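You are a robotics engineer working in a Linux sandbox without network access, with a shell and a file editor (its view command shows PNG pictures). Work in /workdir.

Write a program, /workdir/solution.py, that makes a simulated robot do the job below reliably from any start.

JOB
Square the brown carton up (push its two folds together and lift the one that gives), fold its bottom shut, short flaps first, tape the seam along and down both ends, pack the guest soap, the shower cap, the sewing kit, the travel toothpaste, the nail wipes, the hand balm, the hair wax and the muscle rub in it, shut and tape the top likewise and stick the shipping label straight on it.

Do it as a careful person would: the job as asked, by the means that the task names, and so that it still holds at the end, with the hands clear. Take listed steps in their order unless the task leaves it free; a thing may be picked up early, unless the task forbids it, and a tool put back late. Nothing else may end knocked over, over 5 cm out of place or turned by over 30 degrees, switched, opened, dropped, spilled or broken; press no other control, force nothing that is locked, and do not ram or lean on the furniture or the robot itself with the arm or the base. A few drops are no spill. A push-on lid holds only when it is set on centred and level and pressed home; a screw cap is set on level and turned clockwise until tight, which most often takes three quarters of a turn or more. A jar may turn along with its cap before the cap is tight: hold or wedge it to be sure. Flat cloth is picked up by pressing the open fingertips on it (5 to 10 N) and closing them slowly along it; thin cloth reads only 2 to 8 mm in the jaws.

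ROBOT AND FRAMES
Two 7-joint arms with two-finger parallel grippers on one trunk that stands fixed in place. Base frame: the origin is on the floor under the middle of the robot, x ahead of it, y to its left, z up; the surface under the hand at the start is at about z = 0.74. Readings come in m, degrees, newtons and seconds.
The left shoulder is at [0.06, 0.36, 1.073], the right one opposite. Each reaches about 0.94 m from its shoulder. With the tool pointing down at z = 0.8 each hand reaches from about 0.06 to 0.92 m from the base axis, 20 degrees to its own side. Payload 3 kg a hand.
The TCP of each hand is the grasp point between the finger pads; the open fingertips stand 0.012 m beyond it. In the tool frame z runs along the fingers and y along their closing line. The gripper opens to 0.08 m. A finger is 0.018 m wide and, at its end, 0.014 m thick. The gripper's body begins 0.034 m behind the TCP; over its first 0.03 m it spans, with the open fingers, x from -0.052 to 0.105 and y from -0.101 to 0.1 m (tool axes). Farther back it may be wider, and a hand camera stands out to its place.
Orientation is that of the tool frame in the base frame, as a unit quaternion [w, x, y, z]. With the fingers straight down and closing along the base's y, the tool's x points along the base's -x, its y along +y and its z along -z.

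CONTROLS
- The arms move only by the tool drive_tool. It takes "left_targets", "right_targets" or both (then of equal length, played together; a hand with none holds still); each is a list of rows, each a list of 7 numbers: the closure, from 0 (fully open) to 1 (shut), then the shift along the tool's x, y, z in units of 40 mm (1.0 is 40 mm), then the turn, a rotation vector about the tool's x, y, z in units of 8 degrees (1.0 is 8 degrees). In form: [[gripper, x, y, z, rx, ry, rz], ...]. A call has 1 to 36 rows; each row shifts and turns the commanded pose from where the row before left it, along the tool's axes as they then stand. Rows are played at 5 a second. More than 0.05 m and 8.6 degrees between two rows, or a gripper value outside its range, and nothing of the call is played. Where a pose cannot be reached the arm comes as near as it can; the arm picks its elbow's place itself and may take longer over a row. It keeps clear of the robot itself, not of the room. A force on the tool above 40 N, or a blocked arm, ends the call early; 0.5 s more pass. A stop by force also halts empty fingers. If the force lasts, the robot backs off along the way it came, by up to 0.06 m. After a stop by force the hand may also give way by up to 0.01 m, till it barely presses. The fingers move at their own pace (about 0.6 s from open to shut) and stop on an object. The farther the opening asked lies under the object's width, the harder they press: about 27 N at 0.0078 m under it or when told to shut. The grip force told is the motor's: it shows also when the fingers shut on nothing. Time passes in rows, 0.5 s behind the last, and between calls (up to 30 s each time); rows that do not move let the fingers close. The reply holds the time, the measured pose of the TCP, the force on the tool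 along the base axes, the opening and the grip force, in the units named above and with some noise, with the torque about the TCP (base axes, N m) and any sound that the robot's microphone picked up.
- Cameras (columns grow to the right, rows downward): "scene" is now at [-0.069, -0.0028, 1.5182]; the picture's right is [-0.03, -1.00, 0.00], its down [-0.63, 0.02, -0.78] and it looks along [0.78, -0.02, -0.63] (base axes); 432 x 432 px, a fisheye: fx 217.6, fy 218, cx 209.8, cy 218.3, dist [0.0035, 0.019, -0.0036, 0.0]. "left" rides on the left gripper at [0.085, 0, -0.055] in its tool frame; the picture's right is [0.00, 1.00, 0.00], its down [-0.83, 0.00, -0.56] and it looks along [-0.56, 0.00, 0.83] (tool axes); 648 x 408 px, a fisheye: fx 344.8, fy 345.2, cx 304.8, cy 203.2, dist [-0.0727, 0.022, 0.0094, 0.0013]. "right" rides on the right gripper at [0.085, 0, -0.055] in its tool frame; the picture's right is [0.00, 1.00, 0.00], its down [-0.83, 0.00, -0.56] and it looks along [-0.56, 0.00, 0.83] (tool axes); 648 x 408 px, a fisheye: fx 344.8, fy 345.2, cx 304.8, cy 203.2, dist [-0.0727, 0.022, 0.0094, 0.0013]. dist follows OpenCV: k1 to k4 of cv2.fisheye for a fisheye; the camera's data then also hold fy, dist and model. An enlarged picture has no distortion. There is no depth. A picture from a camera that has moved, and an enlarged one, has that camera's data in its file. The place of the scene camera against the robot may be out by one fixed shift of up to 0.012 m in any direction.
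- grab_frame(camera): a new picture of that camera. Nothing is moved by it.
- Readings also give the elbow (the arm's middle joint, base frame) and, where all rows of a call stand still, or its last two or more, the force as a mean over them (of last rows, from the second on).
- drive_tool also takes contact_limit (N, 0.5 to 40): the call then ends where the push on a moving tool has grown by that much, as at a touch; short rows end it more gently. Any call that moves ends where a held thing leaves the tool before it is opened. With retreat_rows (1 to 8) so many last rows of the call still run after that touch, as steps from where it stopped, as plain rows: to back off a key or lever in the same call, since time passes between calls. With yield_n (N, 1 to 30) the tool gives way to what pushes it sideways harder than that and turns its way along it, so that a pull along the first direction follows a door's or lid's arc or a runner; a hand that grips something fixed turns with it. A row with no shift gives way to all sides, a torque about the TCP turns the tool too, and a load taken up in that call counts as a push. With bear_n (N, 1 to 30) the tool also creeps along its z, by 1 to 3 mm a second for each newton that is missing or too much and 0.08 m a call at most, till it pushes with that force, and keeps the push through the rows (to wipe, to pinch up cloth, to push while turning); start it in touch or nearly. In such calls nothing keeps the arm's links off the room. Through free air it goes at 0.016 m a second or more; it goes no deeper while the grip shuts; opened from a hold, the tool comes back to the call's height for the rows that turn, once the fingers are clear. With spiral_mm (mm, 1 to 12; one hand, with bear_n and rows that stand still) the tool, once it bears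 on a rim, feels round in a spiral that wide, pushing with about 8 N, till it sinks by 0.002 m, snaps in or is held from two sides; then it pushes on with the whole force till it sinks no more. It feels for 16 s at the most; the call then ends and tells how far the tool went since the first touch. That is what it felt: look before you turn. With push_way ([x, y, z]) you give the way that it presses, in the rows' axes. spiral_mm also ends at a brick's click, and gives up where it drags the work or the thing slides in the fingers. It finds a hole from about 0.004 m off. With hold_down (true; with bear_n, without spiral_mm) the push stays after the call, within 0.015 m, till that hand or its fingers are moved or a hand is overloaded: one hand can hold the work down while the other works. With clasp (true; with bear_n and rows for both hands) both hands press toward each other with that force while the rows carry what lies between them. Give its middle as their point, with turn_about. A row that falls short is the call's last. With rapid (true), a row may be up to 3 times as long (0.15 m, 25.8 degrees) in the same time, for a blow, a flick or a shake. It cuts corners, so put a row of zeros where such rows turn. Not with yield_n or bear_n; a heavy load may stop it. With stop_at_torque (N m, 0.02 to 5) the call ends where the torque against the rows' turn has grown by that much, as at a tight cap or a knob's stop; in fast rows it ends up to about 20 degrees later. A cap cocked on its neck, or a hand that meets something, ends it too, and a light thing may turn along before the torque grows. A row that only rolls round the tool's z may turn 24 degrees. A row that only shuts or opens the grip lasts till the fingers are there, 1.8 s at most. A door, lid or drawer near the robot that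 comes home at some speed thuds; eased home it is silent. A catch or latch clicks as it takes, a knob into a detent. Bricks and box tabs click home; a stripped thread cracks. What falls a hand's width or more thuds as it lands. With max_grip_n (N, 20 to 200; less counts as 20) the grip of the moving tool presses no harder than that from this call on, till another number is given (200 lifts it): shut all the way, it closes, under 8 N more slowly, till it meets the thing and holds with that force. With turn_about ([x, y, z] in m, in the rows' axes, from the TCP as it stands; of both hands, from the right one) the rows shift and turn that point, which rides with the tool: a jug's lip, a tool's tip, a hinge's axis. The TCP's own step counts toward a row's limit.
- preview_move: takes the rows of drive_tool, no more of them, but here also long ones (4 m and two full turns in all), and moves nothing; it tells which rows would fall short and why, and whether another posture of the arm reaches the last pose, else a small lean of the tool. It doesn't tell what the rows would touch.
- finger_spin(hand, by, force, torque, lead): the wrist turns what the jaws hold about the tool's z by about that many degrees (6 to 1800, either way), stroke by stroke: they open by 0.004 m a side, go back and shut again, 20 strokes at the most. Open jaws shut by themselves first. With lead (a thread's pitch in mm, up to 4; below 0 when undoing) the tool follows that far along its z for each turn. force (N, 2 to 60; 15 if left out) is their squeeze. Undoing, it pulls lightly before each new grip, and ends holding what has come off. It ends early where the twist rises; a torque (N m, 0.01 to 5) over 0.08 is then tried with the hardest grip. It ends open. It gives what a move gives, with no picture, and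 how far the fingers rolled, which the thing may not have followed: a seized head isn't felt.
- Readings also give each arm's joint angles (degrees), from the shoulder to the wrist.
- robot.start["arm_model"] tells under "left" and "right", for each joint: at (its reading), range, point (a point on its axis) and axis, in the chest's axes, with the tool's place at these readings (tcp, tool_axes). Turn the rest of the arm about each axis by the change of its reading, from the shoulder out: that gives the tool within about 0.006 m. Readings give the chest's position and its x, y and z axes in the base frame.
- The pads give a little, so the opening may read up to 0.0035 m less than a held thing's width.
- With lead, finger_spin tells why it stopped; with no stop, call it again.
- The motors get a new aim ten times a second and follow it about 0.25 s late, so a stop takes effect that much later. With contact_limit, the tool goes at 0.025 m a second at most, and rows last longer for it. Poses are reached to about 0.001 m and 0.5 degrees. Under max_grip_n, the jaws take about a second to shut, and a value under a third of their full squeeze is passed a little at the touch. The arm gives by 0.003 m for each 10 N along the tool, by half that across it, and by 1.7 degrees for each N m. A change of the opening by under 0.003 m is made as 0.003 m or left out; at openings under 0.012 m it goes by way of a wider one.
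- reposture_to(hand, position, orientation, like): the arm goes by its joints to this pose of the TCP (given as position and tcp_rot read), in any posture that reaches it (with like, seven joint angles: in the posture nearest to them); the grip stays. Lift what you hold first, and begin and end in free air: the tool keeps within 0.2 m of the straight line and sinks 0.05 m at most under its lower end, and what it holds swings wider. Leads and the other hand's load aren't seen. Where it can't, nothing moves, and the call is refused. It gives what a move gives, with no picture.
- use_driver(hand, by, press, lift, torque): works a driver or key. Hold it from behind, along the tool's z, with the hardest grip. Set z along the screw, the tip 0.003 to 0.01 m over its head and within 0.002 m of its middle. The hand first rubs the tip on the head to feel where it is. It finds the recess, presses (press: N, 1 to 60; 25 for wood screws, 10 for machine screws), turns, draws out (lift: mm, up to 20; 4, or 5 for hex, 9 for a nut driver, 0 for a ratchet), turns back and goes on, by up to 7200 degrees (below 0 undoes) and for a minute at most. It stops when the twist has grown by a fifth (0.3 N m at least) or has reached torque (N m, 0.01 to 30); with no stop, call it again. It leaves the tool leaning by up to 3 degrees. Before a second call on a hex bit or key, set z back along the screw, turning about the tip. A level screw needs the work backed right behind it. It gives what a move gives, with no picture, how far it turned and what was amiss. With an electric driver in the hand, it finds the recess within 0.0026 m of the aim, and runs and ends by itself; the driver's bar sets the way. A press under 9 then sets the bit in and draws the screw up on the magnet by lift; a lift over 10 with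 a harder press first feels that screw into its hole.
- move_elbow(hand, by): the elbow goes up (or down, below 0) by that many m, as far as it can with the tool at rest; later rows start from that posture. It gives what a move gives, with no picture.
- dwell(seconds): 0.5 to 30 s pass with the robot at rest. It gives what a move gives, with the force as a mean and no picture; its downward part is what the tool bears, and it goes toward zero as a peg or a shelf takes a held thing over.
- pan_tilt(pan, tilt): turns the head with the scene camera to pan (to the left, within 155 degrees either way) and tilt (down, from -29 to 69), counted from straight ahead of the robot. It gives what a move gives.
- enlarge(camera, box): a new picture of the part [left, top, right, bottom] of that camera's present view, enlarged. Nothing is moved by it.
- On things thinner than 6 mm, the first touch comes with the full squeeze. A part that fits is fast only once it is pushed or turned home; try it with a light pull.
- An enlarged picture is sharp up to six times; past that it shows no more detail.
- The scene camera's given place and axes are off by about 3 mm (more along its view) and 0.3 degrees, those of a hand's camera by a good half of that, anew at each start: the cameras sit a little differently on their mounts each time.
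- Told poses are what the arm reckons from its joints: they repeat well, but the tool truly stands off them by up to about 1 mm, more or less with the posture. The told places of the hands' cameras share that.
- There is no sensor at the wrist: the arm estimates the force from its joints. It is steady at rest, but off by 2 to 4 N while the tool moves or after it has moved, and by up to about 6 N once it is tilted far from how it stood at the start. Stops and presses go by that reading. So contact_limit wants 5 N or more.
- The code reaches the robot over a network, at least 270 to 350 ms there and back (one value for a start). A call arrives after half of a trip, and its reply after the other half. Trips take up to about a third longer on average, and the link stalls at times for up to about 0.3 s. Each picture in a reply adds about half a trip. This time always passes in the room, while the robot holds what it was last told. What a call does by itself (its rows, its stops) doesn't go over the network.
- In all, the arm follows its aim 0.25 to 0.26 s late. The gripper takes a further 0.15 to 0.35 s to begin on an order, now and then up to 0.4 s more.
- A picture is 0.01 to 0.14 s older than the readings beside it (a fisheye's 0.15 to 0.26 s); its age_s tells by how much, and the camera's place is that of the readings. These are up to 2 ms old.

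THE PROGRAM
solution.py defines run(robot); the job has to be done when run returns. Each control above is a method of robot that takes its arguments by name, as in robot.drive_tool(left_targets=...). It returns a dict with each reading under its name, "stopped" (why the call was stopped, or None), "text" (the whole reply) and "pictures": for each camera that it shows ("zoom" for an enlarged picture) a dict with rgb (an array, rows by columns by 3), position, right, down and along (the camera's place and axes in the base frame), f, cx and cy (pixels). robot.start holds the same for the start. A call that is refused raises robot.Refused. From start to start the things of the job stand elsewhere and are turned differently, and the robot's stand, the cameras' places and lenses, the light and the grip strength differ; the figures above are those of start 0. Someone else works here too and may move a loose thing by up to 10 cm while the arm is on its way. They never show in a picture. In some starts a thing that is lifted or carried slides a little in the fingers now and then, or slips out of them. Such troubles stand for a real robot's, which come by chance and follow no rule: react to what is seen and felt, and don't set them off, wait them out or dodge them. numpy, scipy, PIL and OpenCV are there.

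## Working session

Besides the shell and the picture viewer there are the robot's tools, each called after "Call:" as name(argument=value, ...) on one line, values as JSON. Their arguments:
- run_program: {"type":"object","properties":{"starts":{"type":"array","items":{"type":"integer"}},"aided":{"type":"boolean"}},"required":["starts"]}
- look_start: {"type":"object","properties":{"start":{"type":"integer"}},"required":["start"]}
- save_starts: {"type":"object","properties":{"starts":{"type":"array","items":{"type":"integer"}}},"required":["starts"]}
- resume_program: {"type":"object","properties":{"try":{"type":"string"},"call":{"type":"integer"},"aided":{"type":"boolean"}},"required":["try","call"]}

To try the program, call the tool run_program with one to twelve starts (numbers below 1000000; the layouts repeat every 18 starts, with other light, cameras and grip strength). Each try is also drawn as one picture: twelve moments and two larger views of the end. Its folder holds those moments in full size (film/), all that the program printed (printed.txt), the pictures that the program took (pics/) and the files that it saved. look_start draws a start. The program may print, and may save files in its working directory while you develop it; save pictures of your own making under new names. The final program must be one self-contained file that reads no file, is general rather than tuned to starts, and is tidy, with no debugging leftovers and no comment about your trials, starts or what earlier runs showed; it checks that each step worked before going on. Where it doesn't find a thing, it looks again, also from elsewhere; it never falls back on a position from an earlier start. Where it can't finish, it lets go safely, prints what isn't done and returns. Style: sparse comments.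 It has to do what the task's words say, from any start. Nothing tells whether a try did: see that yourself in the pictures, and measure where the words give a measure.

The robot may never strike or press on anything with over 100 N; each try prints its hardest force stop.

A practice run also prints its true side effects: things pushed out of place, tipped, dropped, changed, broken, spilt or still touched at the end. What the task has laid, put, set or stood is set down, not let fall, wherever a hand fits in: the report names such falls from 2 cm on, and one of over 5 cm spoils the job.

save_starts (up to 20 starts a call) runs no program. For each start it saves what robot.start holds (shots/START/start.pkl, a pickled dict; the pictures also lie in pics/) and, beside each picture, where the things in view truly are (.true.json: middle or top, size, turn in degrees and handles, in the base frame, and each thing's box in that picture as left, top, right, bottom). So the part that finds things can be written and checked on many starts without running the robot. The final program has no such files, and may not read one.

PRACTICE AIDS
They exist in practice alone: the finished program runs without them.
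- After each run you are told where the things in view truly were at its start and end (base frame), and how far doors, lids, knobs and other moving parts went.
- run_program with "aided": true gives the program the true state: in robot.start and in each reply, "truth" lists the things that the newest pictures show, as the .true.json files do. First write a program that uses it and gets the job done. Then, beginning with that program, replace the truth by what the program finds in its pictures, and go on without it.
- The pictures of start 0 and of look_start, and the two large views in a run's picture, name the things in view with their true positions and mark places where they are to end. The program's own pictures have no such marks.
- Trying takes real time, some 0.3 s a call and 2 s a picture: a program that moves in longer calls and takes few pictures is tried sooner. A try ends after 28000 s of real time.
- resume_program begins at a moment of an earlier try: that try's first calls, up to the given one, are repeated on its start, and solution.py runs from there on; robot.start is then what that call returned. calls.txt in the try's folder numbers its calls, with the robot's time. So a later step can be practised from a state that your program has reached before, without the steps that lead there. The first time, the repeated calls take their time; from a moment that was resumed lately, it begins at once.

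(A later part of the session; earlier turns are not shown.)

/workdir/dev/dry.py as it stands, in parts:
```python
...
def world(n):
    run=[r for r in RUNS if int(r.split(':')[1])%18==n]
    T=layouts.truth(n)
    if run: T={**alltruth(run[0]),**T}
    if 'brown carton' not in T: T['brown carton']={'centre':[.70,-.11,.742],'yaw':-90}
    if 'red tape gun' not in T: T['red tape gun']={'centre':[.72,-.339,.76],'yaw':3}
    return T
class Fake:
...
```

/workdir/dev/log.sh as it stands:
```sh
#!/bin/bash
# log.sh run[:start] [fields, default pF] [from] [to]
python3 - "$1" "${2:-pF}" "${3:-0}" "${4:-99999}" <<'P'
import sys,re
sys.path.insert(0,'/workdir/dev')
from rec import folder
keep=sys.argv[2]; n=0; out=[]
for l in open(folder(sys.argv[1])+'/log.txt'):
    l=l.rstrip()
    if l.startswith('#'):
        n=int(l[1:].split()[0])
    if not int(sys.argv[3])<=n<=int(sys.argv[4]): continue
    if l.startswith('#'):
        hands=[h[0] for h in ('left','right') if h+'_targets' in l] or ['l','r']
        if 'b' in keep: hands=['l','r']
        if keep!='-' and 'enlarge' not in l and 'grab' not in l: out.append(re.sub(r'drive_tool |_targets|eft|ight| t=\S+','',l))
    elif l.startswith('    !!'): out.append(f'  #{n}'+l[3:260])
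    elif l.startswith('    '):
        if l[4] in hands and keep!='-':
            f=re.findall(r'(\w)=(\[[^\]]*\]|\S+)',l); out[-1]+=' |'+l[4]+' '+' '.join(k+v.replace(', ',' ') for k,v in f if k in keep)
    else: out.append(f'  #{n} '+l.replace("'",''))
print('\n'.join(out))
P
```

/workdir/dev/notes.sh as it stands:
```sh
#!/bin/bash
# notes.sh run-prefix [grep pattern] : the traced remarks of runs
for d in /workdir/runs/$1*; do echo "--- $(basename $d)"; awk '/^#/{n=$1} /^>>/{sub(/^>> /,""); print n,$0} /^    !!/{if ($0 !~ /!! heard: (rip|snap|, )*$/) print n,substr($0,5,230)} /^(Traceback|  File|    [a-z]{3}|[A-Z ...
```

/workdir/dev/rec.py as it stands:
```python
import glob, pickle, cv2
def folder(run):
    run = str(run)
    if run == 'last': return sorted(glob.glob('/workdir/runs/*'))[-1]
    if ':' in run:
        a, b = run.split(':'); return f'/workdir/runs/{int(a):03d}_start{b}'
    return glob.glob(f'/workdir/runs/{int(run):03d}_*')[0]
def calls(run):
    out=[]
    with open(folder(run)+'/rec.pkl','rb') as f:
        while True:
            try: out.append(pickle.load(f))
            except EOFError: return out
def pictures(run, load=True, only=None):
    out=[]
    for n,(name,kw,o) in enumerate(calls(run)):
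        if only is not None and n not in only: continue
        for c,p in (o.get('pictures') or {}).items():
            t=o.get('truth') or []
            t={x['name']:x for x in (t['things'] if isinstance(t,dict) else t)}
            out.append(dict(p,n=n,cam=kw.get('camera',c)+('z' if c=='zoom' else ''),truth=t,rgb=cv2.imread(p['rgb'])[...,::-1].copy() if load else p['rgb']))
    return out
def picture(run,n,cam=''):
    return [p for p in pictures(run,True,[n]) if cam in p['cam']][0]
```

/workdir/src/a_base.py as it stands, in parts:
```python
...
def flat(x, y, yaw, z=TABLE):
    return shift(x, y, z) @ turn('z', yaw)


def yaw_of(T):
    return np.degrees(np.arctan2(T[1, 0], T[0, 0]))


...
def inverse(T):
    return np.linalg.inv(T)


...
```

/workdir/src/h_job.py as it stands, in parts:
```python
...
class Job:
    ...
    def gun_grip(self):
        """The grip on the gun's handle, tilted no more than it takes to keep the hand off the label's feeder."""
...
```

Call:
run_program(starts=[67,70,53,54], aided=true)

```text
start 67: the program ran to its end; ended at 1299 s after 606 calls; force stops 0; side effects: guest soap was let fall 4 cm into its place; shower cap was let fall 3 cm into its place; sewing kit was let fall 4 cm into its place; hand balm was let fall 3 cm into its place; muscle rub was let fall 3 cm into its place; picture: runs/087_start67/film.png
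truly, at the start (base frame, m): brown carton middle [0.672, -0.016, 0.742], turned -73.0 degrees; guest soap middle [0.849, 0.225, 0.753], turned 156.0 degrees; brown carton inside top [0.629, -0.029, 0.818], turned -73.0 degrees; shower cap middle [0.693, 0.198, 0.752], turned 118.0 degrees; sewing kit middle [0.907, -0.118, 0.751], turned 103.0 degrees; travel toothpaste middle [0.842, 0.075, 0.753], turned 1.0 degrees; nail wipes middle [0.945, 0.362, 0.755], turned -87.0 degrees; hand balm middle [0.609, 0.327, 0.758], turned -157.0 degrees; hair wax middle [0.786, 0.331, 0.758], turned 55.0 degrees; muscle rub middle [0.589, 0.177, 0.758], turned 53.0 degrees; shipping label middle [0.835, -0.527, 0.815], turned -102.0 degrees; brown carton back bottom flap middle [0.629, -0.185, 0.751], turned to 0.0 degrees (shut 90.0, open 0.0); brown carton back wall middle [0.714, -0.159, 0.751], turned to 178.0 degrees (shut 90.0, open 0.0); brown carton front bottom flap middle [0.587, -0.041, 0.742], turned to 0.0 degrees (shut 90.0, open 0.0); brown carton left bottom flap middle [0.58, -0.006, 0.748], turned to 0.0 degrees (shut 90.0, open 0.0); brown carton left wall middle [0.662, 0.018, 0.748], turned to 2.0 degrees (shut 90.0, open 0.0)
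truly, at the end (base frame, m): brown carton middle [0.639, 0.074, 0.792], turned 2.0 degrees; shipping label middle [0.645, -0.037, 0.845], turned -88.0 degrees; brown carton front top flap middle [0.64, 0.036, 0.843], turned to 90.1 degrees (shut 90.0, open 0.0); brown carton back top flap middle [0.648, -0.041, 0.843], turned to 90.1 degrees (shut 90.0, open 0.0); brown carton left top flap middle [0.571, -0.004, 0.839], turned to 89.8 degrees (shut 90.0, open 0.0); brown carton back wall middle [0.649, -0.079, 0.792], turned to 92.2 degrees (shut 90.0, open 0.0); brown carton left wall middle [0.532, -0.006, 0.792], turned to 87.8 degrees (shut 90.0, open 0.0); red tape gun middle [0.711, -0.355, 0.769], turned 3.0 degrees
truly, parts that move: brown carton back bottom flap turns from 90 (shut) to 0 (open) degrees: 0 at the start, 0 to 90.3 on the way, 90 at the end; brown carton back wall turns from 90 (shut) to 0 (open) degrees: 178 at the start, 45 to 178 on the way, 92.2 at the end; brown carton front bottom flap turns from 90 (shut) to 0 (open) degrees: 0 at the start, -0.7 to 90.3 on the way, 90 at the end; brown carton left bottom flap turns from 90 (shut) to 0 (open) degrees: 0 at the start, 0 to 162.9 on the way, 89.7 at the end; brown carton left wall turns from 90 (shut) to 0 (open) degrees: 2 at the start, 2 to 135 on the way, 87.8 at the end; brown carton back top flap turns from 90 (shut) to 0 (open) degrees: 0 at the start, -139.7 to 90.3 on the way, 90.1 at the end; brown carton left top flap turns from 90 (shut) to 0 (open) degrees: 0 at the start, 0 to 106.6 on the way, 89.8 at the end; brown carton front top flap turns from 90 (shut) to 0 (open) degrees: 0 at the start, -136.6 to 90.3 on the way, 90.1 at the end

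start 70: the program ran to its end; ended at 1137 s after 537 calls; force stops 0; side effects: guest soap was let fall 4 cm into its place; shower cap was let fall 4 cm into its place; sewing kit was let fall 3 cm into its place; hand balm was let fall 2 cm into its place; muscle rub was let fall 3 cm into its place; picture: runs/087_start70/film.png
truly, at the start (base frame, m): guest soap middle [0.645, 0.223, 0.753], turned 150.0 degrees; brown carton inside top [0.699, 0.029, 0.818], turned -102.0 degrees; shower cap middle [0.775, 0.304, 0.752], turned -80.0 degrees; sewing kit middle [0.918, 0.145, 0.751], turned 151.0 degrees; travel toothpaste middle [0.931, 0.242, 0.753], turned -27.0 degrees; nail wipes middle [0.762, 0.397, 0.755], turned -150.0 degrees; hand balm middle [0.746, 0.201, 0.758], turned 65.0 degrees; hair wax middle [0.557, 0.266, 0.758], turned 78.0 degrees; muscle rub middle [0.641, 0.392, 0.758], turned -45.0 degrees; shipping label middle [0.698, -0.535, 0.815], turned -98.0 degrees; brown carton back bottom flap middle [0.624, -0.108, 0.751], turned to 0.0 degrees (shut 90.0, open 0.0); brown carton right bottom flap middle [0.62, -0.143, 0.744], turned to -0.0 degrees (shut 90.0, open 0.0); brown carton front bottom flap middle [0.656, 0.038, 0.742], turned to 0.0 degrees (shut 90.0, open 0.0); brown carton back wall middle [0.711, -0.127, 0.751], turned to 178.0 degrees (shut 90.0, open 0.0); brown carton left bottom flap middle [0.667, 0.072, 0.748], turned to 0.0 degrees (shut 90.0, open 0.0); brown carton left wall middle [0.75, 0.054, 0.748], turned to 2.0 degrees (shut 90.0, open 0.0)
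truly, at the end (base frame, m): brown carton middle [0.638, 0.081, 0.792], turned 2.0 degrees; travel toothpaste middle [0.693, -0.02, 0.784], turned 2.0 degrees; shipping label middle [0.698, -0.535, 0.815], turned -98.0 degrees; brown carton front top flap middle [0.639, 0.06, 0.875], turned to 33.9 degrees (shut 90.0, open 0.0); brown carton left top flap middle [0.569, 0.003, 0.841], turned to 87.5 degrees (shut 90.0, open 0.0); brown carton back top flap middle [0.647, -0.052, 0.875], turned to 33.0 degrees (shut 90.0, open 0.0); brown carton left wall middle [0.531, 0.001, 0.792], turned to 88.3 degrees (shut 90.0, open 0.0); brown carton right top flap middle [0.717, 0.005, 0.841], turned to 87.5 degrees (shut 90.0, open 0.0); brown carton back wall middle [0.647, -0.072, 0.792], turned to 91.7 degrees (shut 90.0, open 0.0); label feeder middle [0.723, -0.539, 0.777], turned -98.0 degrees; brown carton back bottom flap middle [0.646, -0.034, 0.742], turned to 90.0 degrees (shut 90.0, open 0.0); brown carton right wall middle [0.755, 0.007, 0.792], turned to 88.3 degrees (shut 90.0, open 0.0); red tape gun middle [0.667, -0.298, 0.767], turned 2.0 degrees
truly, parts that move: brown carton back bottom flap turns from 90 (shut) to 0 (open) degrees: 0 at the start, 0 to 90.3 on the way, 90 at the end; brown carton right bottom flap turns from 90 (shut) to 0 (open) degrees: -0 at the start, -0 to 164 on the way, 89.8 at the end; brown carton front bottom flap turns from 90 (shut) to 0 (open) degrees: 0 at the start, -0.6 to 90.3 on the way, 90.1 at the end; brown carton back wall turns from 90 (shut) to 0 (open) degrees: 178 at the start, 45 to 178 on the way, 91.7 at the end; brown carton left bottom flap turns from 90 (shut) to 0 (open) degrees: 0 at the start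, 0 to 161.1 on the way, 89.7 at the end; brown carton left wall turns from 90 (shut) to 0 (open) degrees: 2 at the start, 2 to 135 on the way, 88.3 at the end; brown carton back top flap turns from 90 (shut) to 0 (open) degrees: 0 at the start, -139.9 to 90.3 on the way, 33 at the end; brown carton left top flap turns from 90 (shut) to 0 (open) degrees: 0 at the start, 0 to 107.6 on the way, 87.5 at the end
Stopped because the tape gun is not where it was. Not done: shutting and taping the top, sticking the label on

start 53: the program ran to its end; ended at 956 s after 416 calls; force stops 0; side effects: guest soap was let fall 4 cm into its place; shower cap was let fall 4 cm into its place; sewing kit was let fall 3 cm into its place; hand balm was let fall 3 cm into its place; hair wax was let fall 4 cm into its place; picture: runs/087_start53/film.png
truly, at the start (base frame, m): brown carton middle [0.705, 0.035, 0.742], turned -90.0 degrees; guest soap middle [0.786, 0.293, 0.753], turned 46.0 degrees; brown carton inside top [0.66, 0.035, 0.818], turned -90.0 degrees; shower cap middle [0.806, 0.185, 0.752], turned -95.0 degrees; sewing kit middle [0.642, 0.292, 0.751], turned -176.0 degrees; travel toothpaste middle [0.894, 0.299, 0.753], turned -99.0 degrees; nail wipes middle [0.886, 0.202, 0.755], turned 52.0 degrees; hand balm middle [0.763, 0.405, 0.758], turned -5.0 degrees; hair wax middle [0.552, 0.387, 0.758], turned 160.0 degrees; muscle rub middle [0.693, 0.42, 0.758], turned 9.0 degrees; shipping label middle [0.795, -0.455, 0.815], turned -90.0 degrees; brown carton back bottom flap middle [0.616, -0.115, 0.751], turned to 0.0 degrees (shut 90.0, open 0.0); brown carton front bottom flap middle [0.616, 0.035, 0.742], turned to 0.0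 degrees (shut 90.0, open 0.0); brown carton left bottom flap middle [0.62, 0.07, 0.748], turned to 0.0 degrees (shut 90.0, open 0.0); brown carton back wall middle [0.705, -0.115, 0.751], turned to 178.0 degrees (shut 90.0, open 0.0); brown carton left wall middle [0.705, 0.07, 0.748], turned to 2.0 degrees (shut 90.0, open 0.0)
truly, at the end (base frame, m): brown carton middle [0.64, 0.093, 0.792], turned 1.0 degrees; shipping label middle [0.617, -0.028, 0.845], turned -97.0 degrees; brown carton back top flap middle [0.648, -0.022, 0.843], turned to 90.1 degrees (shut 90.0, open 0.0); brown carton front top flap middle [0.641, 0.055, 0.843], turned to 90.1 degrees (shut 90.0, open 0.0); brown carton left top flap middle [0.571, 0.017, 0.839], turned to 89.8 degrees (shut 90.0, open 0.0); brown carton back wall middle [0.649, -0.06, 0.792], turned to 92.5 degrees (shut 90.0, open 0.0); brown carton left wall middle [0.533, 0.015, 0.792], turned to 87.5 degrees (shut 90.0, open 0.0); red tape gun middle [0.717, -0.317, 0.769], turned 1.0 degrees
truly, parts that move: brown carton back bottom flap turns from 90 (shut) to 0 (open) degrees: 0 at the start, 0 to 90.3 on the way, 90 at the end; brown carton front bottom flap turns from 90 (shut) to 0 (open) degrees: 0 at the start, -0.8 to 90.3 on the way, 90 at the end; brown carton left bottom flap turns from 90 (shut) to 0 (open) degrees: 0 at the start, 0 to 163.9 on the way, 89.7 at the end; brown carton back wall turns from 90 (shut) to 0 (open) degrees: 178 at the start, 45 to 178 on the way, 92.5 at the end; brown carton left wall turns from 90 (shut) to 0 (open) degrees: 2 at the start, 2 to 135 on the way, 87.5 at the end; brown carton back top flap turns from 90 (shut) to 0 (open) degrees: 0 at the start,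 -141 to 90.3 on the way, 90.1 at the end; brown carton left top flap turns from 90 (shut) to 0 (open) degrees: 0 at the start, 0 to 107.5 on the way, 89.8 at the end; brown carton front top flap turns from 90 (shut) to 0 (open) degrees: 0 at the start, -135.9 to 90.3 on the way, 90.1 at the end

start 54: the program ran to its end; ended at 998 s after 432 calls; force stops 1, the hardest at 40 N; side effects: guest soap was let fall 4 cm into its place; shower cap was let fall 3 cm into its place; sewing kit was let fall 4 cm into its place; hand balm was let fall 3 cm into its place; hair wax was let fall 3 cm into its place; muscle rub was let fall 3 cm into its place; picture: runs/087_start54/film.png
truly, at the start (base frame, m): brown carton middle [0.705, -0.065, 0.742], turned -90.0 degrees; guest soap middle [0.743, 0.089, 0.753], turned -78.0 degrees; brown carton inside top [0.66, -0.065, 0.818], turned -90.0 degrees; shower cap middle [0.892, 0.056, 0.752], turned -82.0 degrees; sewing kit middle [0.665, 0.206, 0.751], turned -174.0 degrees; travel toothpaste middle [0.646, 0.279, 0.753], turned -151.0 degrees; nail wipes middle [0.892, 0.207, 0.755], turned -92.0 degrees; hand balm middle [0.542, 0.24, 0.758], turned 175.0 degrees; hair wax middle [0.739, 0.333, 0.758], turned 73.0 degrees; muscle rub middle [0.878, -0.027, 0.758], turned 172.0 degrees; shipping label middle [0.795, -0.555, 0.815], turned -90.0 degrees; brown carton back bottom flap middle [0.616, -0.215, 0.751], turned to 0.0 degrees (shut 90.0, open 0.0); brown carton back wall middle [0.705, -0.215, 0.751], turned to 178.0 degrees (shut 90.0, open 0.0); red tape gun middle [0.719, -0.421, 0.769], turned 2.0 degrees; brown carton back top flap middle [0.794, -0.215, 0.751], turned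 to 0.0 degrees (shut 90.0, open 0.0); brown carton left bottom flap middle [0.62, -0.03, 0.748], turned to 0.0 degrees (shut 90.0, open 0.0)
truly, at the end (base frame, m): brown carton middle [0.638, 0.077, 0.792], turned 2.0 degrees; shipping label middle [0.647, -0.035, 0.845], turned -88.0 degrees; brown carton front top flap middle [0.639, 0.039, 0.843], turned to 90.1 degrees (shut 90.0, open 0.0); brown carton back top flap middle [0.647, -0.038, 0.843], turned to 90.1 degrees (shut 90.0, open 0.0); brown carton left top flap middle [0.57, -0.001, 0.839], turned to 89.8 degrees (shut 90.0, open 0.0); brown carton back wall middle [0.649, -0.076, 0.792], turned to 92.1 degrees (shut 90.0, open 0.0); brown carton left wall middle [0.532, -0.004, 0.792], turned to 87.9 degrees (shut 90.0, open 0.0); red tape gun middle [0.717, -0.413, 0.769], turned 1.0 degrees
truly, parts that move: brown carton back bottom flap turns from 90 (shut) to 0 (open) degrees: 0 at the start, 0 to 90.3 on the way, 90 at the end; brown carton back wall turns from 90 (shut) to 0 (open) degrees: 178 at the start, 45 to 178 on the way, 92.1 at the end; brown carton back top flap turns from 90 (shut) to 0 (open) degrees: 0 at the start, -138.7 to 90.3 on the way, 90.1 at the end; brown carton left bottom flap turns from 90 (shut) to 0 (open) degrees: 0 at the start, 0 to 163.2 on the way, 89.7 at the end; brown carton front bottom flap turns from 90 (shut) to 0 (open) degrees: 0 at the start, -0.5 to 90.3 on the way, 90 at the end; brown carton left wall turns from 90 (shut) to 0 (open) degrees: 2 at the start, 2 to 135 on the way, 87.9 at the end; brown carton left top flap turns from 90 (shut) to 0 (open) degrees: 0 at the start, 0 to 107.8 on the way, 89.8 at the end; brown carton right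 bottom flap turns from 90 (shut) to 0 (open) degrees: -0 at the start, -0 to 164.9 on the way, 89.8 at the end
```

```bash
cd /workdir; dev/notes.sh 087 'TROUBLE|explains|CRASH|stopped|reach|thud|END|fold_h|left the' | grep -E '^(#|-)' | cut -c1-230
```

```text
--- 087_start53
#60 fold_height 4.7
#177 TROUBLE in put_in the guest soap is not well gripped
#197 !! stopped in row 4 (left hand): the held thing left the tool; the commanded pose is now the measured one
#197 TROUBLE in put_in stopped in row 4 (left hand): the held thing left the tool; the commanded pose is now the measured one
#416 END t= 954.2
--- 087_start54
#33 !! stopped in row 1 (left hand): the force on the tool passed its limit at 40 N (the readings are from after the stop); the commanded pose is now the measured one
#33 TROUBLE in approach stopped in row 1 (left hand): the force on the tool passed its limit at 40 N (the readings are from after the stop); the commanded pose is now the measured one
#122 fold_height 1.0
#432 END t= 997.2
--- 087_start67
#77 fold_height 3.8
#255 !! heard: thud | stopped in row 7 (left hand): the held thing left the tool; the commanded pose is now the measured one
#255 TROUBLE in put_in stopped in row 7 (left hand): the held thing left the tool; the commanded pose is now the measured one
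#445 TROUBLE in pack the goods cannot be taken
#606 END t= 1298.2
--- 087_start70
#82 fold_height 1.2
#210 !! stopped in row 2 (left hand): the held thing left the tool; the commanded pose is now the measured one
#210 TROUBLE in put_in stopped in row 2 (left hand): the held thing left the tool; the commanded pose is now the measured one
#275 !! stopped in row 3 (left hand): the held thing left the tool; the commanded pose is now the measured one
#275 TROUBLE in put_in stopped in row 3 (left hand): the held thing left the tool; the commanded pose is now the measured one
#357 !! stopped in row 6 (right hand): the held thing left the tool; the commanded pose is now the measured one
#357 TROUBLE in put_gun_back the tape gun slipped out
#381 TROUBLE in tape stopped in row 6 (right hand): the held thing left the tool; the commanded pose is now the measured one
#427 TROUBLE in tape the tape gun does not meet the carton
#461 !! stopped in row 7 (right hand): the held thing left the tool; the commanded pose is now the measured one
#461 TROUBLE in put_gun_back the tape gun slipped out
#476 TROUBLE in take_gun the tape gun is not where it was
#490 TROUBLE in take_gun the tape gun is not where it was
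#504 TROUBLE in take_gun the tape gun is not where it was
#534 TROUBLE in take_gun the tape gun is not where it was
#537 END t= 1136.6
```

View /workdir/runs/087_start70/film.png

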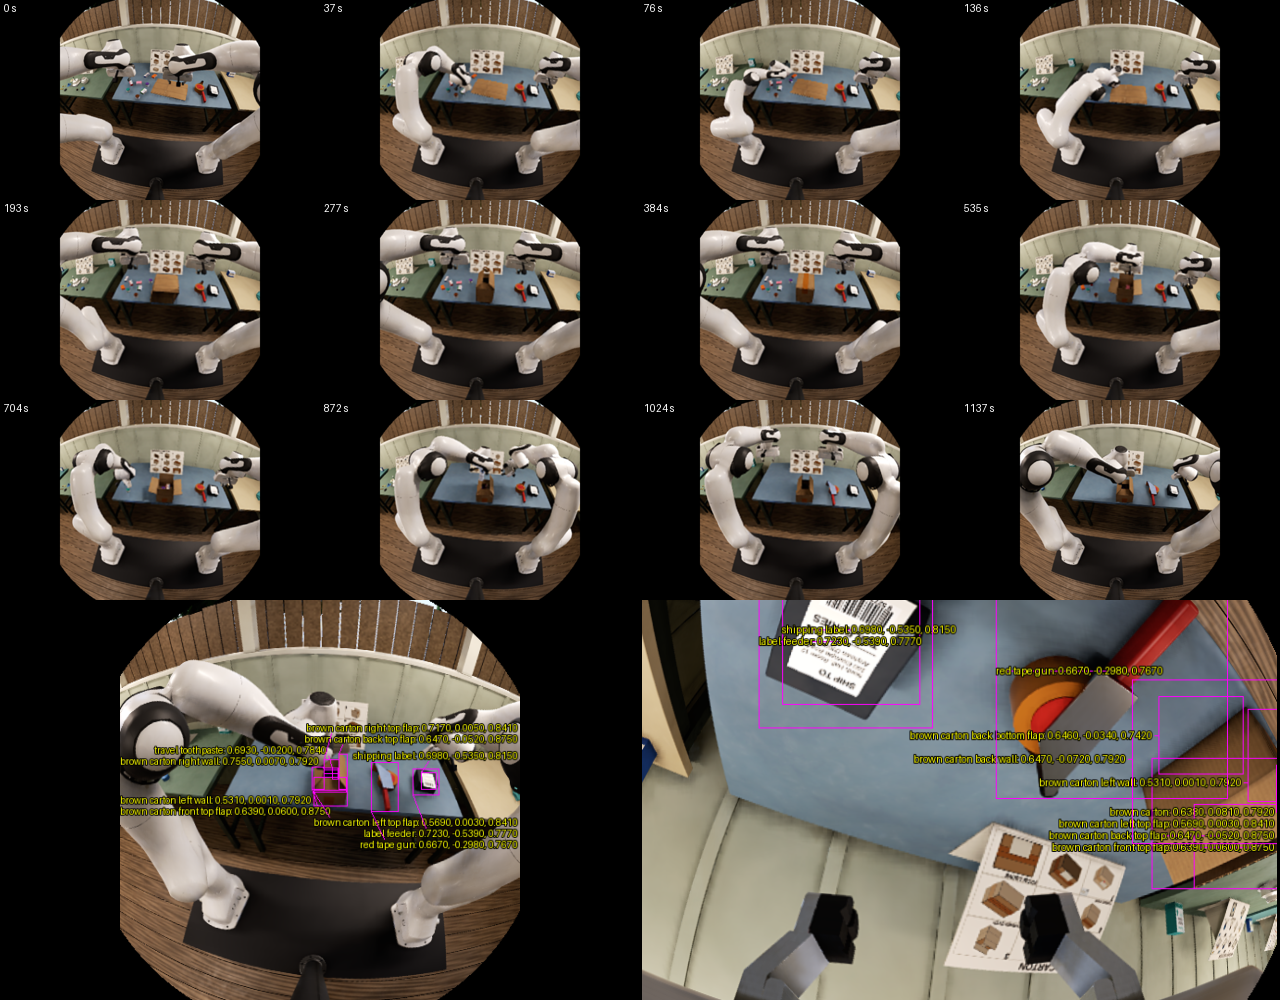

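```bash
cd /workdir; dev/log.sh 087:70 pFwg 345 476 | cut -c1-175 | grep -v 'reposture' | head -150
```

```text
#345 l=14 |l p[0.5543 0.0617 0.9568] F[-0.2 -1.0 1.2] w0.0583 g0.0
#346 l=3 |l p[0.5541 0.0614 0.9064] F[0.3 -0.4 1.0] w0.0583 g0.0
#347 l=7 |l p[0.5537 0.0008 0.8696] F[0.8 1.7 5.1] w0.0585 g0.2
#348 l=4 |l p[0.5535 -0.0008 0.8588] F[-2.6 3.1 16.7] w0.0583 g0.1
#349 r=4 |r p[0.7047 -0.1188 0.939] F[1.7 -0.3 -1.9] w0.0503 g0.1
  #349 >> == tape t=792.0
#350 r=14 |r p[0.6271 -0.4102 0.9277] F[1.1 0.1 -0.1] w0.0553 g0.1
#352 r=4 |r p[0.6726 -0.4082 0.8202] F[0.0 -0.4 -0.7] w0.0553 g0.1
#353 r=2 contact_limit=12 |r p[0.6727 -0.4079 0.7702] F[1.4 -0.4 -0.1] w0.0553 g0.1
#354 r=3 |r p[0.6729 -0.4084 0.7698] F[1.5 -0.7 -1.3] w0.0553 g0.1
#355 r=4 |r p[0.6735 -0.4074 0.7723] F[0.4 0.9 5.2] w0.0278 g25.2
#356 r=8 |r p[0.6551 -0.4088 0.9664] F[0.9 0.1 -5.0] w0.0272 g23.4
  #356 >> gun none
#357 r=21 |r p[0.7122 -0.3192 0.9996] F[1.5 -1.5 -0.8] w0.0 g19.6
  #357 !! stopped in row 6 (right hand): the held thing left the tool; the commanded pose is now the measured one
  #357 >> == put_gun_back t=809.3
  #357 >> TROUBLE in put_gun_back the tape gun slipped out
  #357 >> == let_go t=809.3
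#358 l=1 r=1 |l p[0.5535 -0.002 0.8701] F[0.3 -0.2 4.6] w0.0587 g1.7 |r p[0.7117 -0.3195 1.0086] F[1.5 -0.3 -2.7] w0.0 g19.8
#359 l=5 r=5 |l p[0.5531 -0.0005 1.0166] F[-0.6 -0.9 0.2] w0.0583 g0.0 |r p[0.712 -0.3194 1.0197] F[1.6 0.7 -2.7] w0.0 g19.7
#360 l=3 r=3 |l p[0.5529 0.0386 1.0266] F[-1.0 -0.4 -0.3] w0.0583 g0.1 |r p[0.6515 -0.3597 1.0289] F[1.0 -0.2 -0.1] w0.0 g19.8
  #360 >> == look_again t=813.8
#361 l=9 r=9 |l p[0.6589 0.3302 1.1071] F[-0.9 0.5 0.9] w0.08 g0.0 |r p[0.6604 -0.1806 1.1095] F[1.6 -0.4 -1.0] w0.0798 g0.0
#364 l=8 r=8 |l p[0.6595 0.0804 1.1071] F[0.5 -0.5 0.7] w0.08 g0.0 |r p[0.6598 -0.4793 1.1098] F[3.0 -0.1 1.2] w0.0798 g0.0
  #366 >> goods
#367 l=8 r=8 |l p[0.5146 0.2199 1.0479] F[-0.3 -0.1 -0.1] w0.0 g20.0 |r p[0.5147 -0.2202 1.0494] F[2.6 -0.4 -0.6] w0.0 g19.8
  #370 >> carton [ 0.6458 -0.0013] -0.0 (2.3 -1.2 0.0) z=0.792 [63. 64. 34. 36.] true {f: 34, b: 33, l: 88}
  #370 >> == put_gun_back t=826.2
#371 r=6 |r p[0.565 -0.3624 0.9269] F[0.1 -0.5 -0.8] w0.0555 g0.0
#373 r=4 |r p[0.6097 -0.3603 0.8168] F[-0.2 -0.8 -0.1] w0.0555 g0.1
#374 r=2 contact_limit=12 |r p[0.6103 -0.3599 0.7672] F[2.6 0.1 1.1] w0.0555 g0.1
#375 r=3 |r p[0.6099 -0.3599 0.7669] F[0.2 0.9 -0.5] w0.0555 g0.1
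#376 r=4 |r p[0.6103 -0.3602 0.7674] F[2.0 0.5 -0.1] w0.0275 g24.4
#377 r=8 |r p[0.656 -0.3594 0.9674] F[2.0 0.4 -6.2] w0.027 g25.2
  #377 >> gun (8.5 0.0 0.8)
#378 r=5 |r p[0.6729 -0.4079 0.8098] F[1.2 -0.8 -5.1] w0.0267 g25.1
#379 r=7 |r p[0.6733 -0.4088 0.7826] F[0.1 -1.1 2.3] w0.027 g25.1
#380 r=4 |r p[0.6729 -0.4084 0.7824] F[1.8 -0.2 -0.9] w0.055 g0.1
#381 r=9 |r p[0.6727 -0.408 0.9301] F[1.2 0.0 -0.1] w0.055 g0.0
  #381 >> TROUBLE in tape stopped in row 6 (right hand): the held thing left the tool; the commanded pose is now the measured one
  #381 >> == let_go t=850.3
#382 l=1 r=1 |l p[0.5145 0.2203 1.058] F[0.0 -0.1 1.4] w0.0 g19.7 |r p[0.6728 -0.4077 0.9395] F[1.4 -2.0 -2.4] w0.055 g0.0
#383 l=3 r=3 |l p[0.5146 0.2202 1.0576] F[0.2 0.2 1.4] w0.0 g19.3 |r p[0.6735 -0.408 1.0196] F[0.3 -0.6 -0.8] w0.055 g0.1
#384 l=3 r=3 |l p[0.5139 0.2604 1.0683] F[0.8 -0.7 0.3] w0.0 g19.5 |r p[0.6129 -0.4482 1.0308] F[0.7 0.0 -0.6] w0.055 g0.0
  #384 >> == look_again t=854.3
#385 l=8 r=8 |l p[0.6602 0.3295 1.11] F[0.3 -0.5 1.2] w0.0795 g0.1 |r p[0.6593 -0.1802 1.1088] F[2.0 0.6 -0.5] w0.08 g0.0
#388 l=8 r=8 |l p[0.6599 0.0784 1.1095] F[0.3 0.1 1.5] w0.0795 g0.0 |r p[0.6599 -0.4817 1.1098] F[1.7 0.4 -0.7] w0.08 g0.1
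  #390 >> goods
#391 l=8 r=8 |l p[0.5146 0.2188 1.0499] F[0.1 -0.8 0.5] w0.0 g12.7 |r p[0.5148 -0.2201 1.0499] F[0.7 0.1 0.9] w0.0 g19.6
  #393 >> carton [ 0.6448 -0.0013] -0.5 (1.3 -1.2 -0.5) z=0.792 [79. 80. 34. 36.] true {f: 34, b: 33, l: 88}
  #393 >> == shut_top t=865.3
  #393 >> == recentre t=865.3
#394 l=18 r=18 |l p[0.644 0.0435 0.9479] F[-0.2 -0.6 0.7] w0.0 g12.4 |r p[0.7036 -0.1447 0.9833] F[1.5 -2.2 -1.2] w0.0498 g0.0
#395 r=5 |r p[0.7035 -0.1148 0.904] F[2.6 -0.5 -1.5] w0.0498 g0.0
#396 r=6 |r p[0.7044 -0.0463 0.8792] F[3.4 -2.6 0.0] w0.0495 g0.0
#397 l=1 |l p[0.6454 0.0434 0.9479] F[0.0 -0.6 0.5] w0.0 g12.7
#398 l=8 r=8 |l p[0.6457 0.1425 1.0044] F[1.2 -0.6 -0.4] w0.0503 g0.0 |r p[0.7041 -0.0403 0.8633] F[2.4 -3.4 3.8] w0.0495 g0.0
#399 l=7 r=7 |l p[0.6453 0.1114 0.9044] F[1.2 -0.9 0.6] w0.0503 g0.1 |r p[0.7042 -0.0398 0.8607] F[1.5 -3.6 4.7] w0.0495 g0.0
#400 l=8 |l p[0.6457 0.0388 0.8686] F[1.0 1.5 3.1] w0.0503 g0.1
#401 l=8 |l p[0.6454 0.132 0.9514] F[1.3 -0.6 -0.4] w0.0503 g0.0
#402 l=14 |l p[0.553 0.061 0.9576] F[0.1 -1.6 0.3] w0.0583 g0.0
#403 l=3 |l p[0.5518 0.0609 0.9064] F[0.1 0.0 0.2] w0.0583 g0.1
#404 l=7 |l p[0.5515 0.0011 0.8694] F[1.0 1.4 3.8] w0.0585 g1.0
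#405 l=4 |l p[0.5513 -0.0005 0.8587] F[-1.7 4.4 15.0] w0.0583 g0.1
#406 r=4 |r p[0.7044 -0.119 0.9383] F[2.9 0.0 -1.7] w0.0498 g0.1
  #406 >> == tape t=898.1
#407 r=14 |r p[0.6243 -0.4067 0.9275] F[1.3 -0.1 -0.8] w0.0548 g0.0
#409 r=4 |r p[0.6699 -0.4102 0.8196] F[-0.1 -0.6 -1.3] w0.0548 g0.1
#410 r=2 contact_limit=12 |r p[0.6698 -0.4096 0.7702] F[1.1 -0.5 -0.6] w0.0548 g0.0
#411 r=3 |r p[0.6701 -0.4101 0.7707] F[0.0 0.6 -1.8] w0.0548 g0.0
#412 r=4 |r p[0.6706 -0.409 0.7736] F[-1.3 0.5 5.9] w0.028 g25.0
#413 r=8 |r p[0.6557 -0.413 0.9671] F[1.4 -0.3 -5.1] w0.0272 g25.0
  #413 >> gun none
#414 r=21 |r p[0.8158 -0.0042 1.0582] F[1.0 -1.5 -3.9] w0.027 g25.0
#415 r=5 |r p[0.8159 -0.0045 0.9848] F[1.7 -2.7 2.3] w0.029 g25.4
#416 r=8 |r p[0.7891 -0.0055 0.9869] F[2.4 -2.9 4.3] w0.026 g25.3
#417 r=3 |r p[0.7829 -0.0059 0.9872] F[3.3 -1.7 5.7] w0.0253 g25.3
#418 r=3 |r p[0.7766 -0.0059 0.9872] F[3.8 -1.7 5.2] w0.0248 g24.9
#419 r=3 |r p[0.7702 -0.0056 0.9868] F[3.5 -1.6 4.5] w0.024 g25.6
#420 r=3 |r p[0.765 -0.0056 0.9866] F[3.4 -2.1 3.9] w0.0235 g25.2
#421 r=3 |r p[0.7591 -0.0058 0.986] F[2.1 -1.2 4.1] w0.023 g25.4
  #421 >> == put_gun_back t=929.6
#422 r=1 |r p[0.7735 -0.0057 0.9864] F[0.8 -1.2 -4.6] w0.0227 g24.4
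#423 r=22 |r p[0.6565 -0.4128 0.9668] F[1.3 -0.7 -4.4] w0.022 g25.0
#424 r=5 |r p[0.6701 -0.4103 0.8153] F[4.1 -0.9 1.3] w0.022 g24.9
#425 r=7 |r p[0.6702 -0.4095 0.7847] F[2.1 -0.7 3.2] w0.022 g25.1
#426 r=4 |r p[0.6703 -0.4089 0.7849] F[0.1 -0.6 0.1] w0.055 g0.0
#427 r=9 |r p[0.6708 -0.4095 0.9313] F[-0.1 0.3 -1.8] w0.055 g0.1
  #427 >> TROUBLE in tape the tape gun does not meet the carton
  #427 >> == let_go t=945.8
#428 l=1 r=1 |l p[0.5514 -0.0015 0.8638] F[1.6 0.0 6.1] w0.059 g1.8 |r p[0.6707 -0.4098 0.9414] F[0.5 -0.1 -0.4] w0.055 g0.1
#429 l=6 r=6 |l p[0.5513 -0.0007 1.0127] F[-0.5 -1.7 0.2] w0.0583 g0.1 |r p[0.6708 -0.4098 1.0202] F[0.7 0.1 -0.1] w0.055 g0.1
#430 l=3 r=3 |l p[0.5517 0.039 1.0225] F[-0.1 -1.0 0.8] w0.0583 g0.0 |r p[0.611 -0.4494 1.0296] F[1.2 0.6 -0.4] w0.055 g0.0
  #430 >> == look_again t=950.4
#431 l=9 r=9 |l p[0.6599 0.3306 1.1023] F[1.6 -1.0 1.1] w0.08 g0.0 |r p[0.6596 -0.1795 1.1107] F[1.3 -1.9 -0.2] w0.08 g0.1
#434 l=8 r=8 |l p[0.6599 0.0807 1.1042] F[-0.6 -0.2 0.6] w0.08 g0.0 |r p[0.6591 -0.4804 1.1104] F[1.7 0.0 -1.0] w0.08 g0.0
  #436 >> goods
#437 l=8 r=8 |l p[0.5148 0.2207 1.0463] F[0.2 0.0 0.8] w0.0 g19.5 |r p[0.5148 -0.2198 1.0508] F[1.2 -0.7 0.6] w0.0 g19.5
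  #440 >> carton [0.645  0.0003] 0.2 (2.0 -0.8 -0.8) z=0.792 [88. 88. 34. 36.] true {f: 34, b: 33, l: 88}
  #440 >> == shut_top t=966.3
  #440 >> == recentre t=966.3
#441 l=18 r=18 |l p[0.645 0.0459 0.9448] F[-0.7 -0.2 1.6] w0.0 g19.1 |r p[0.7057 -0.1432 0.9835] F[1.6 -0.9 -1.1] w0.0495 g0.0
#442 r=5 |r p[0.7054 -0.1121 0.9036] F[3.1 -1.6 -0.6] w0.0495 g0.0
#443 r=6 |r p[0.7049 -0.0446 0.8794] F[3.8 -3.0 1.0] w0.0495 g0.1
#444 l=1 |l p[0.645 0.046 0.946] F[-0.4 -0.3 1.9] w0.0 g19.6
#445 l=8 r=8 |l p[0.6443 0.1436 1.0029] F[0.5 -1.5 0.2] w0.05 g0.1 |r p[0.7053 -0.038 0.864] F[0.8 -4.6 5.1] w0.05 g0.5
#446 l=7 r=7 |l p[0.6444 0.1136 0.9025] F[-0.2 -0.5 -0.1] w0.05 g0.0 |r p[0.7057 -0.0374 0.861] F[1.3 -3.0 5.5] w0.0498 g0.1
#447 l=8 |l p[0.6452 0.0406 0.8671] F[1.2 1.6 1.6] w0.05 g0.1
#448 l=8 |l p[0.6447 0.1339 0.9493] F[0.4 0.4 -1.1] w0.05 g0.0
#449 l=14 |l p[0.5523 0.0619 0.9554] F[0.6 -0.6 1.0] w0.058 g0.1
#450 l=3 |l p[0.5518 0.0611 0.9048] F[-0.3 -0.5 1.4] w0.058 g0.2
#451 l=7 |l p[0.5521 0.0004 0.868] F[0.0 1.6 2.5] w0.0585 g1.2
#452 l=4 |l p[0.5522 -0.0005 0.8589] F[-3.1 4.0 18.0] w0.058 g0.1
#453 r=4 |r p[0.7049 -0.1171 0.9379] F[1.9 0.6 -1.9] w0.0495 g0.1
  #453 >> == tape t=998.7
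#454 r=14 |r p[0.68 -0.4163 0.9261] F[0.4 0.2 -0.8] w0.0545 g0.1
#456 r=4 |r p[0.7232 -0.4067 0.8201] F[1.1 -0.7 -1.0] w0.0545 g0.1
#457 r=2 contact_limit=12 |r p[0.7233 -0.4071 0.7703] F[1.1 -0.8 1.9] w0.0545 g0.1
#458 r=3 |r p[0.7233 -0.4077 0.7696] F[0.3 -0.7 -1.0] w0.0545 g0.0
#459 r=4 |r p[0.7243 -0.4066 0.7738] F[1.5 -0.1 3.6] w0.028 g24.8
#460 r=8 |r p[0.6553 -0.3995 0.9664] F[0.7 -1.4 -4.6] w0.0272 g24.9
  #460 >> gun none
#461 r=20 |r p[0.7208 -0.2978 1.0044] F[1.0 -2.2 -0.8] w0.0 g19.5
  #461 !! stopped in row 7 (right hand): the held thing left the tool; the commanded pose is now the measured one
  #461 >> == put_gun_back t=1016.8
  #461 >> TROUBLE in put_gun_back the tape gun slipped out
  #461 >> == let_go t=1016.8
#462 l=1 r=1 |l p[0.5524 -0.0021 0.8701] F[-0.9 -0.9 4.0] w0.0587 g1.2 |r p[0.7206 -0.2975 1.0141] F[2.3 -1.3 -0.4] w0.0 g19.0
#463 l=5 r=5 |l p[0.5516 -0.0007 1.0164] F[-1.4 -0.1 0.1] w0.058 g0.1 |r p[0.7212 -0.2976 1.0198] F[1.5 0.7 -1.6] w0.0 g19.1
#464 l=3 r=3 |l p[0.5518 0.0394 1.0263] F[-0.4 -1.9 0.8] w0.058 g0.1 |r p[0.6608 -0.3371 1.0296] F[2.1 -0.2 -0.2] w0.0 g19.2
  #464 >> == look_again t=1021.4
#465 l=9 r=9 |l p[0.659 0.3299 1.1061] F[0.0 0.4 0.7] w0.08 g0.0 |r p[0.6596 -0.1798 1.1096] F[1.8 -0.9 -0.1] w0.08 g0.0
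#468 l=8 r=8 |l p[0.6589 0.0802 1.1079] F[1.0 0.5 0.7] w0.08 g0.1 |r p[0.6601 -0.48 1.1099] F[2.2 0.3 -0.4] w0.08 g0.0
  #470 >> goods
#471 l=8 r=8 |l p[0.5146 0.2207 1.0478] F[0.0 -0.3 1.1] w0.0 g18.8 |r p[0.5146 -0.2201 1.0493] F[2.9 -0.8 0.5] w0.0 g19.1
  #474 >> carton [0.6435 0.003 ] 0.9 (1.0 -0.0 -0.1) z=0.792 [88. 88. 35. 33.] true {f: 34, b: 33, l: 88}
  #474 >> == put_gun_back t=1033.8
#475 r=8 |r p[0.6839 -0.4139 0.9271] F[0.3 -1.6 -0.4] w0.055 g0.1
  #476 >> TROUBLE in take_gun the tape gun is not where it was
  #476 >> == let_go t=1038.1
```

```bash
cd /workdir; dev/log.sh 087:70 pFwgz 120 175 | sed -n '/== tape/,/turn_over/p' | cut -c1-135 | head -24; cat > dev/t18.py <<'E'
from dry import *
for n in range(18):
    W=world(n); P=lambda t,dy=0: flat(*t['centre'][:2],t['yaw']+dy)
    j=Job(Fake()); j.gun=P(W['red tape gun']); j.label=P(W['shipping label'],90)
    rel=inverse(j.gun)@j.label
    print(n,j.gun_grip()[1],rel[:2,3].round(3),round(yaw_of(rel)),j.gun[:2,3])
E
cd dev; python3 t18.py
```

```text
  #130 >> == tape t=286.1
#131 r=8 |r p[0.6298 -0.4073 0.9279] z[0.42 0.0 -0.91] F[-0.7 0.3 1.4] w0.055 g0.0
#133 r=4 |r p[0.6741 -0.4043 0.8198] z[0.43 -0.12 -0.9] F[0.6 0.3 -0.7] w0.055 g0.1
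#134 r=2 contact_limit=12 |r p[0.6735 -0.4049 0.7693] z[0.43 -0.12 -0.9] F[0.7 -1.1 -0.7] w0.055 g0.0
#135 r=3 |r p[0.6741 -0.4056 0.7695] z[0.42 -0.12 -0.9] F[1.2 -0.4 -1.7] w0.055 g0.1
#136 r=4 |r p[0.6741 -0.4039 0.7727] z[0.43 -0.11 -0.9] F[1.3 -0.6 5.9] w0.0278 g25.0
#137 r=9 |r p[0.6556 -0.4044 1.0124] z[0.41 -0.0 -0.91] F[0.8 -0.2 -4.2] w0.0272 g25.5
  #137 >> gun none
#138 r=21 |r p[0.8158 -0.0056 1.1322] z[0.01 0.91 -0.42] F[2.7 -1.4 -5.7] w0.027 g24.5
#139 r=6 |r p[0.8152 -0.0059 1.0475] z[0.01 0.91 -0.42] F[2.8 -1.0 -6.1] w0.027 g24.8
#140 r=8 |r p[0.7899 -0.0059 1.0485] z[0.03 0.91 -0.42] F[9.1 -1.1 -5.1] w0.0267 g25.3
  #140 !! heard: rip
#141 r=6 |r p[0.79 -0.0059 1.0653] z[0.03 0.9 -0.43] F[6.8 0.2 -6.6] w0.0265 g25.1
  #141 !! heard: rip
#142 r=18 |r p[0.7768 -0.0044 1.119] z[0.01 0.91 -0.42] F[2.4 -1.2 -5.3] w0.0267 g24.6
  #142 !! heard: rip
#143 r=4 |r p[0.777 -0.0049 1.1114] z[0.01 0.91 -0.42] F[4.1 0.9 -1.8] w0.0267 g24.9
#144 r=2 |r p[0.7782 -0.0052 1.1108] z[0.01 0.91 -0.42] F[4.5 0.1 4.6] w0.0267 g24.6
#145 r=5 |r p[0.7517 -0.0053 1.1113] z[0.01 0.91 -0.42] F[4.1 -1.6 4.5] w0.027 g25.0
  #145 !! heard: rip
#146 l=15 |l p[0.6449 0.0604 0.9464] z[-0.01 -0.64 -0.77] F[1.2 -0.5 -1.2] w0.05 g0.1
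#147 l=4 |l p[0.6449 0.059 0.9335] z[-0.01 -0.64 -0.76] F[-2.6 0.7 13.7] w0.05 g0.1
#148 r=28 |r p[0.5377 -0.0005 1.1129] z[0.1 0.9 -0.42] F[4.7 -0.5 1.8] w0.027 g24.9
  #148 !! heard: rip, rip, rip, rip, rip
0 0 [ 0.071 -0.137] -2 [ 0.719 -0.421]
1 0 [-0.033 -0.187] 20 [ 0.795 -0.466]
2 0 [ 0.04  -0.162] 2 [ 0.732 -0.355]
3 0 [ 0.071 -0.137] -2 [ 0.719 -0.371]
4 0 [ 0.149 -0.186] 6 [ 0.741 -0.344]
5 0 [ 0.071 -0.137] -2 [ 0.719 -0.371]
6 0 [ 0.071 -0.137] -2 [ 0.719 -0.371]
7 0 [ 0.071 -0.137] -2 [ 0.719 -0.371]
8 0 [ 0.071 -0.137] -2 [ 0.719 -0.321]
9 0 [ 0.121 -0.156] 8 [ 0.799 -0.398]
10 0 [ 0.071 -0.137] -2 [ 0.719 -0.471]
11 0 [ 0.112 -0.149] -9 [ 0.72  -0.339]
12 0 [ 0.191 -0.182] -10 [ 0.698 -0.406]
13 0 [ 0.117 -0.174] -15 [ 0.709 -0.359]
14 4 [-0.036 -0.179] 14 [ 0.71 -0.35]
15 0 [ 0.071 -0.137] -2 [ 0.719 -0.421]
16 10 [-0.014 -0.148] -9 [ 0.709 -0.387]
17 0 [ 0.069 -0.12 ] -3 [ 0.72  -0.339]
```

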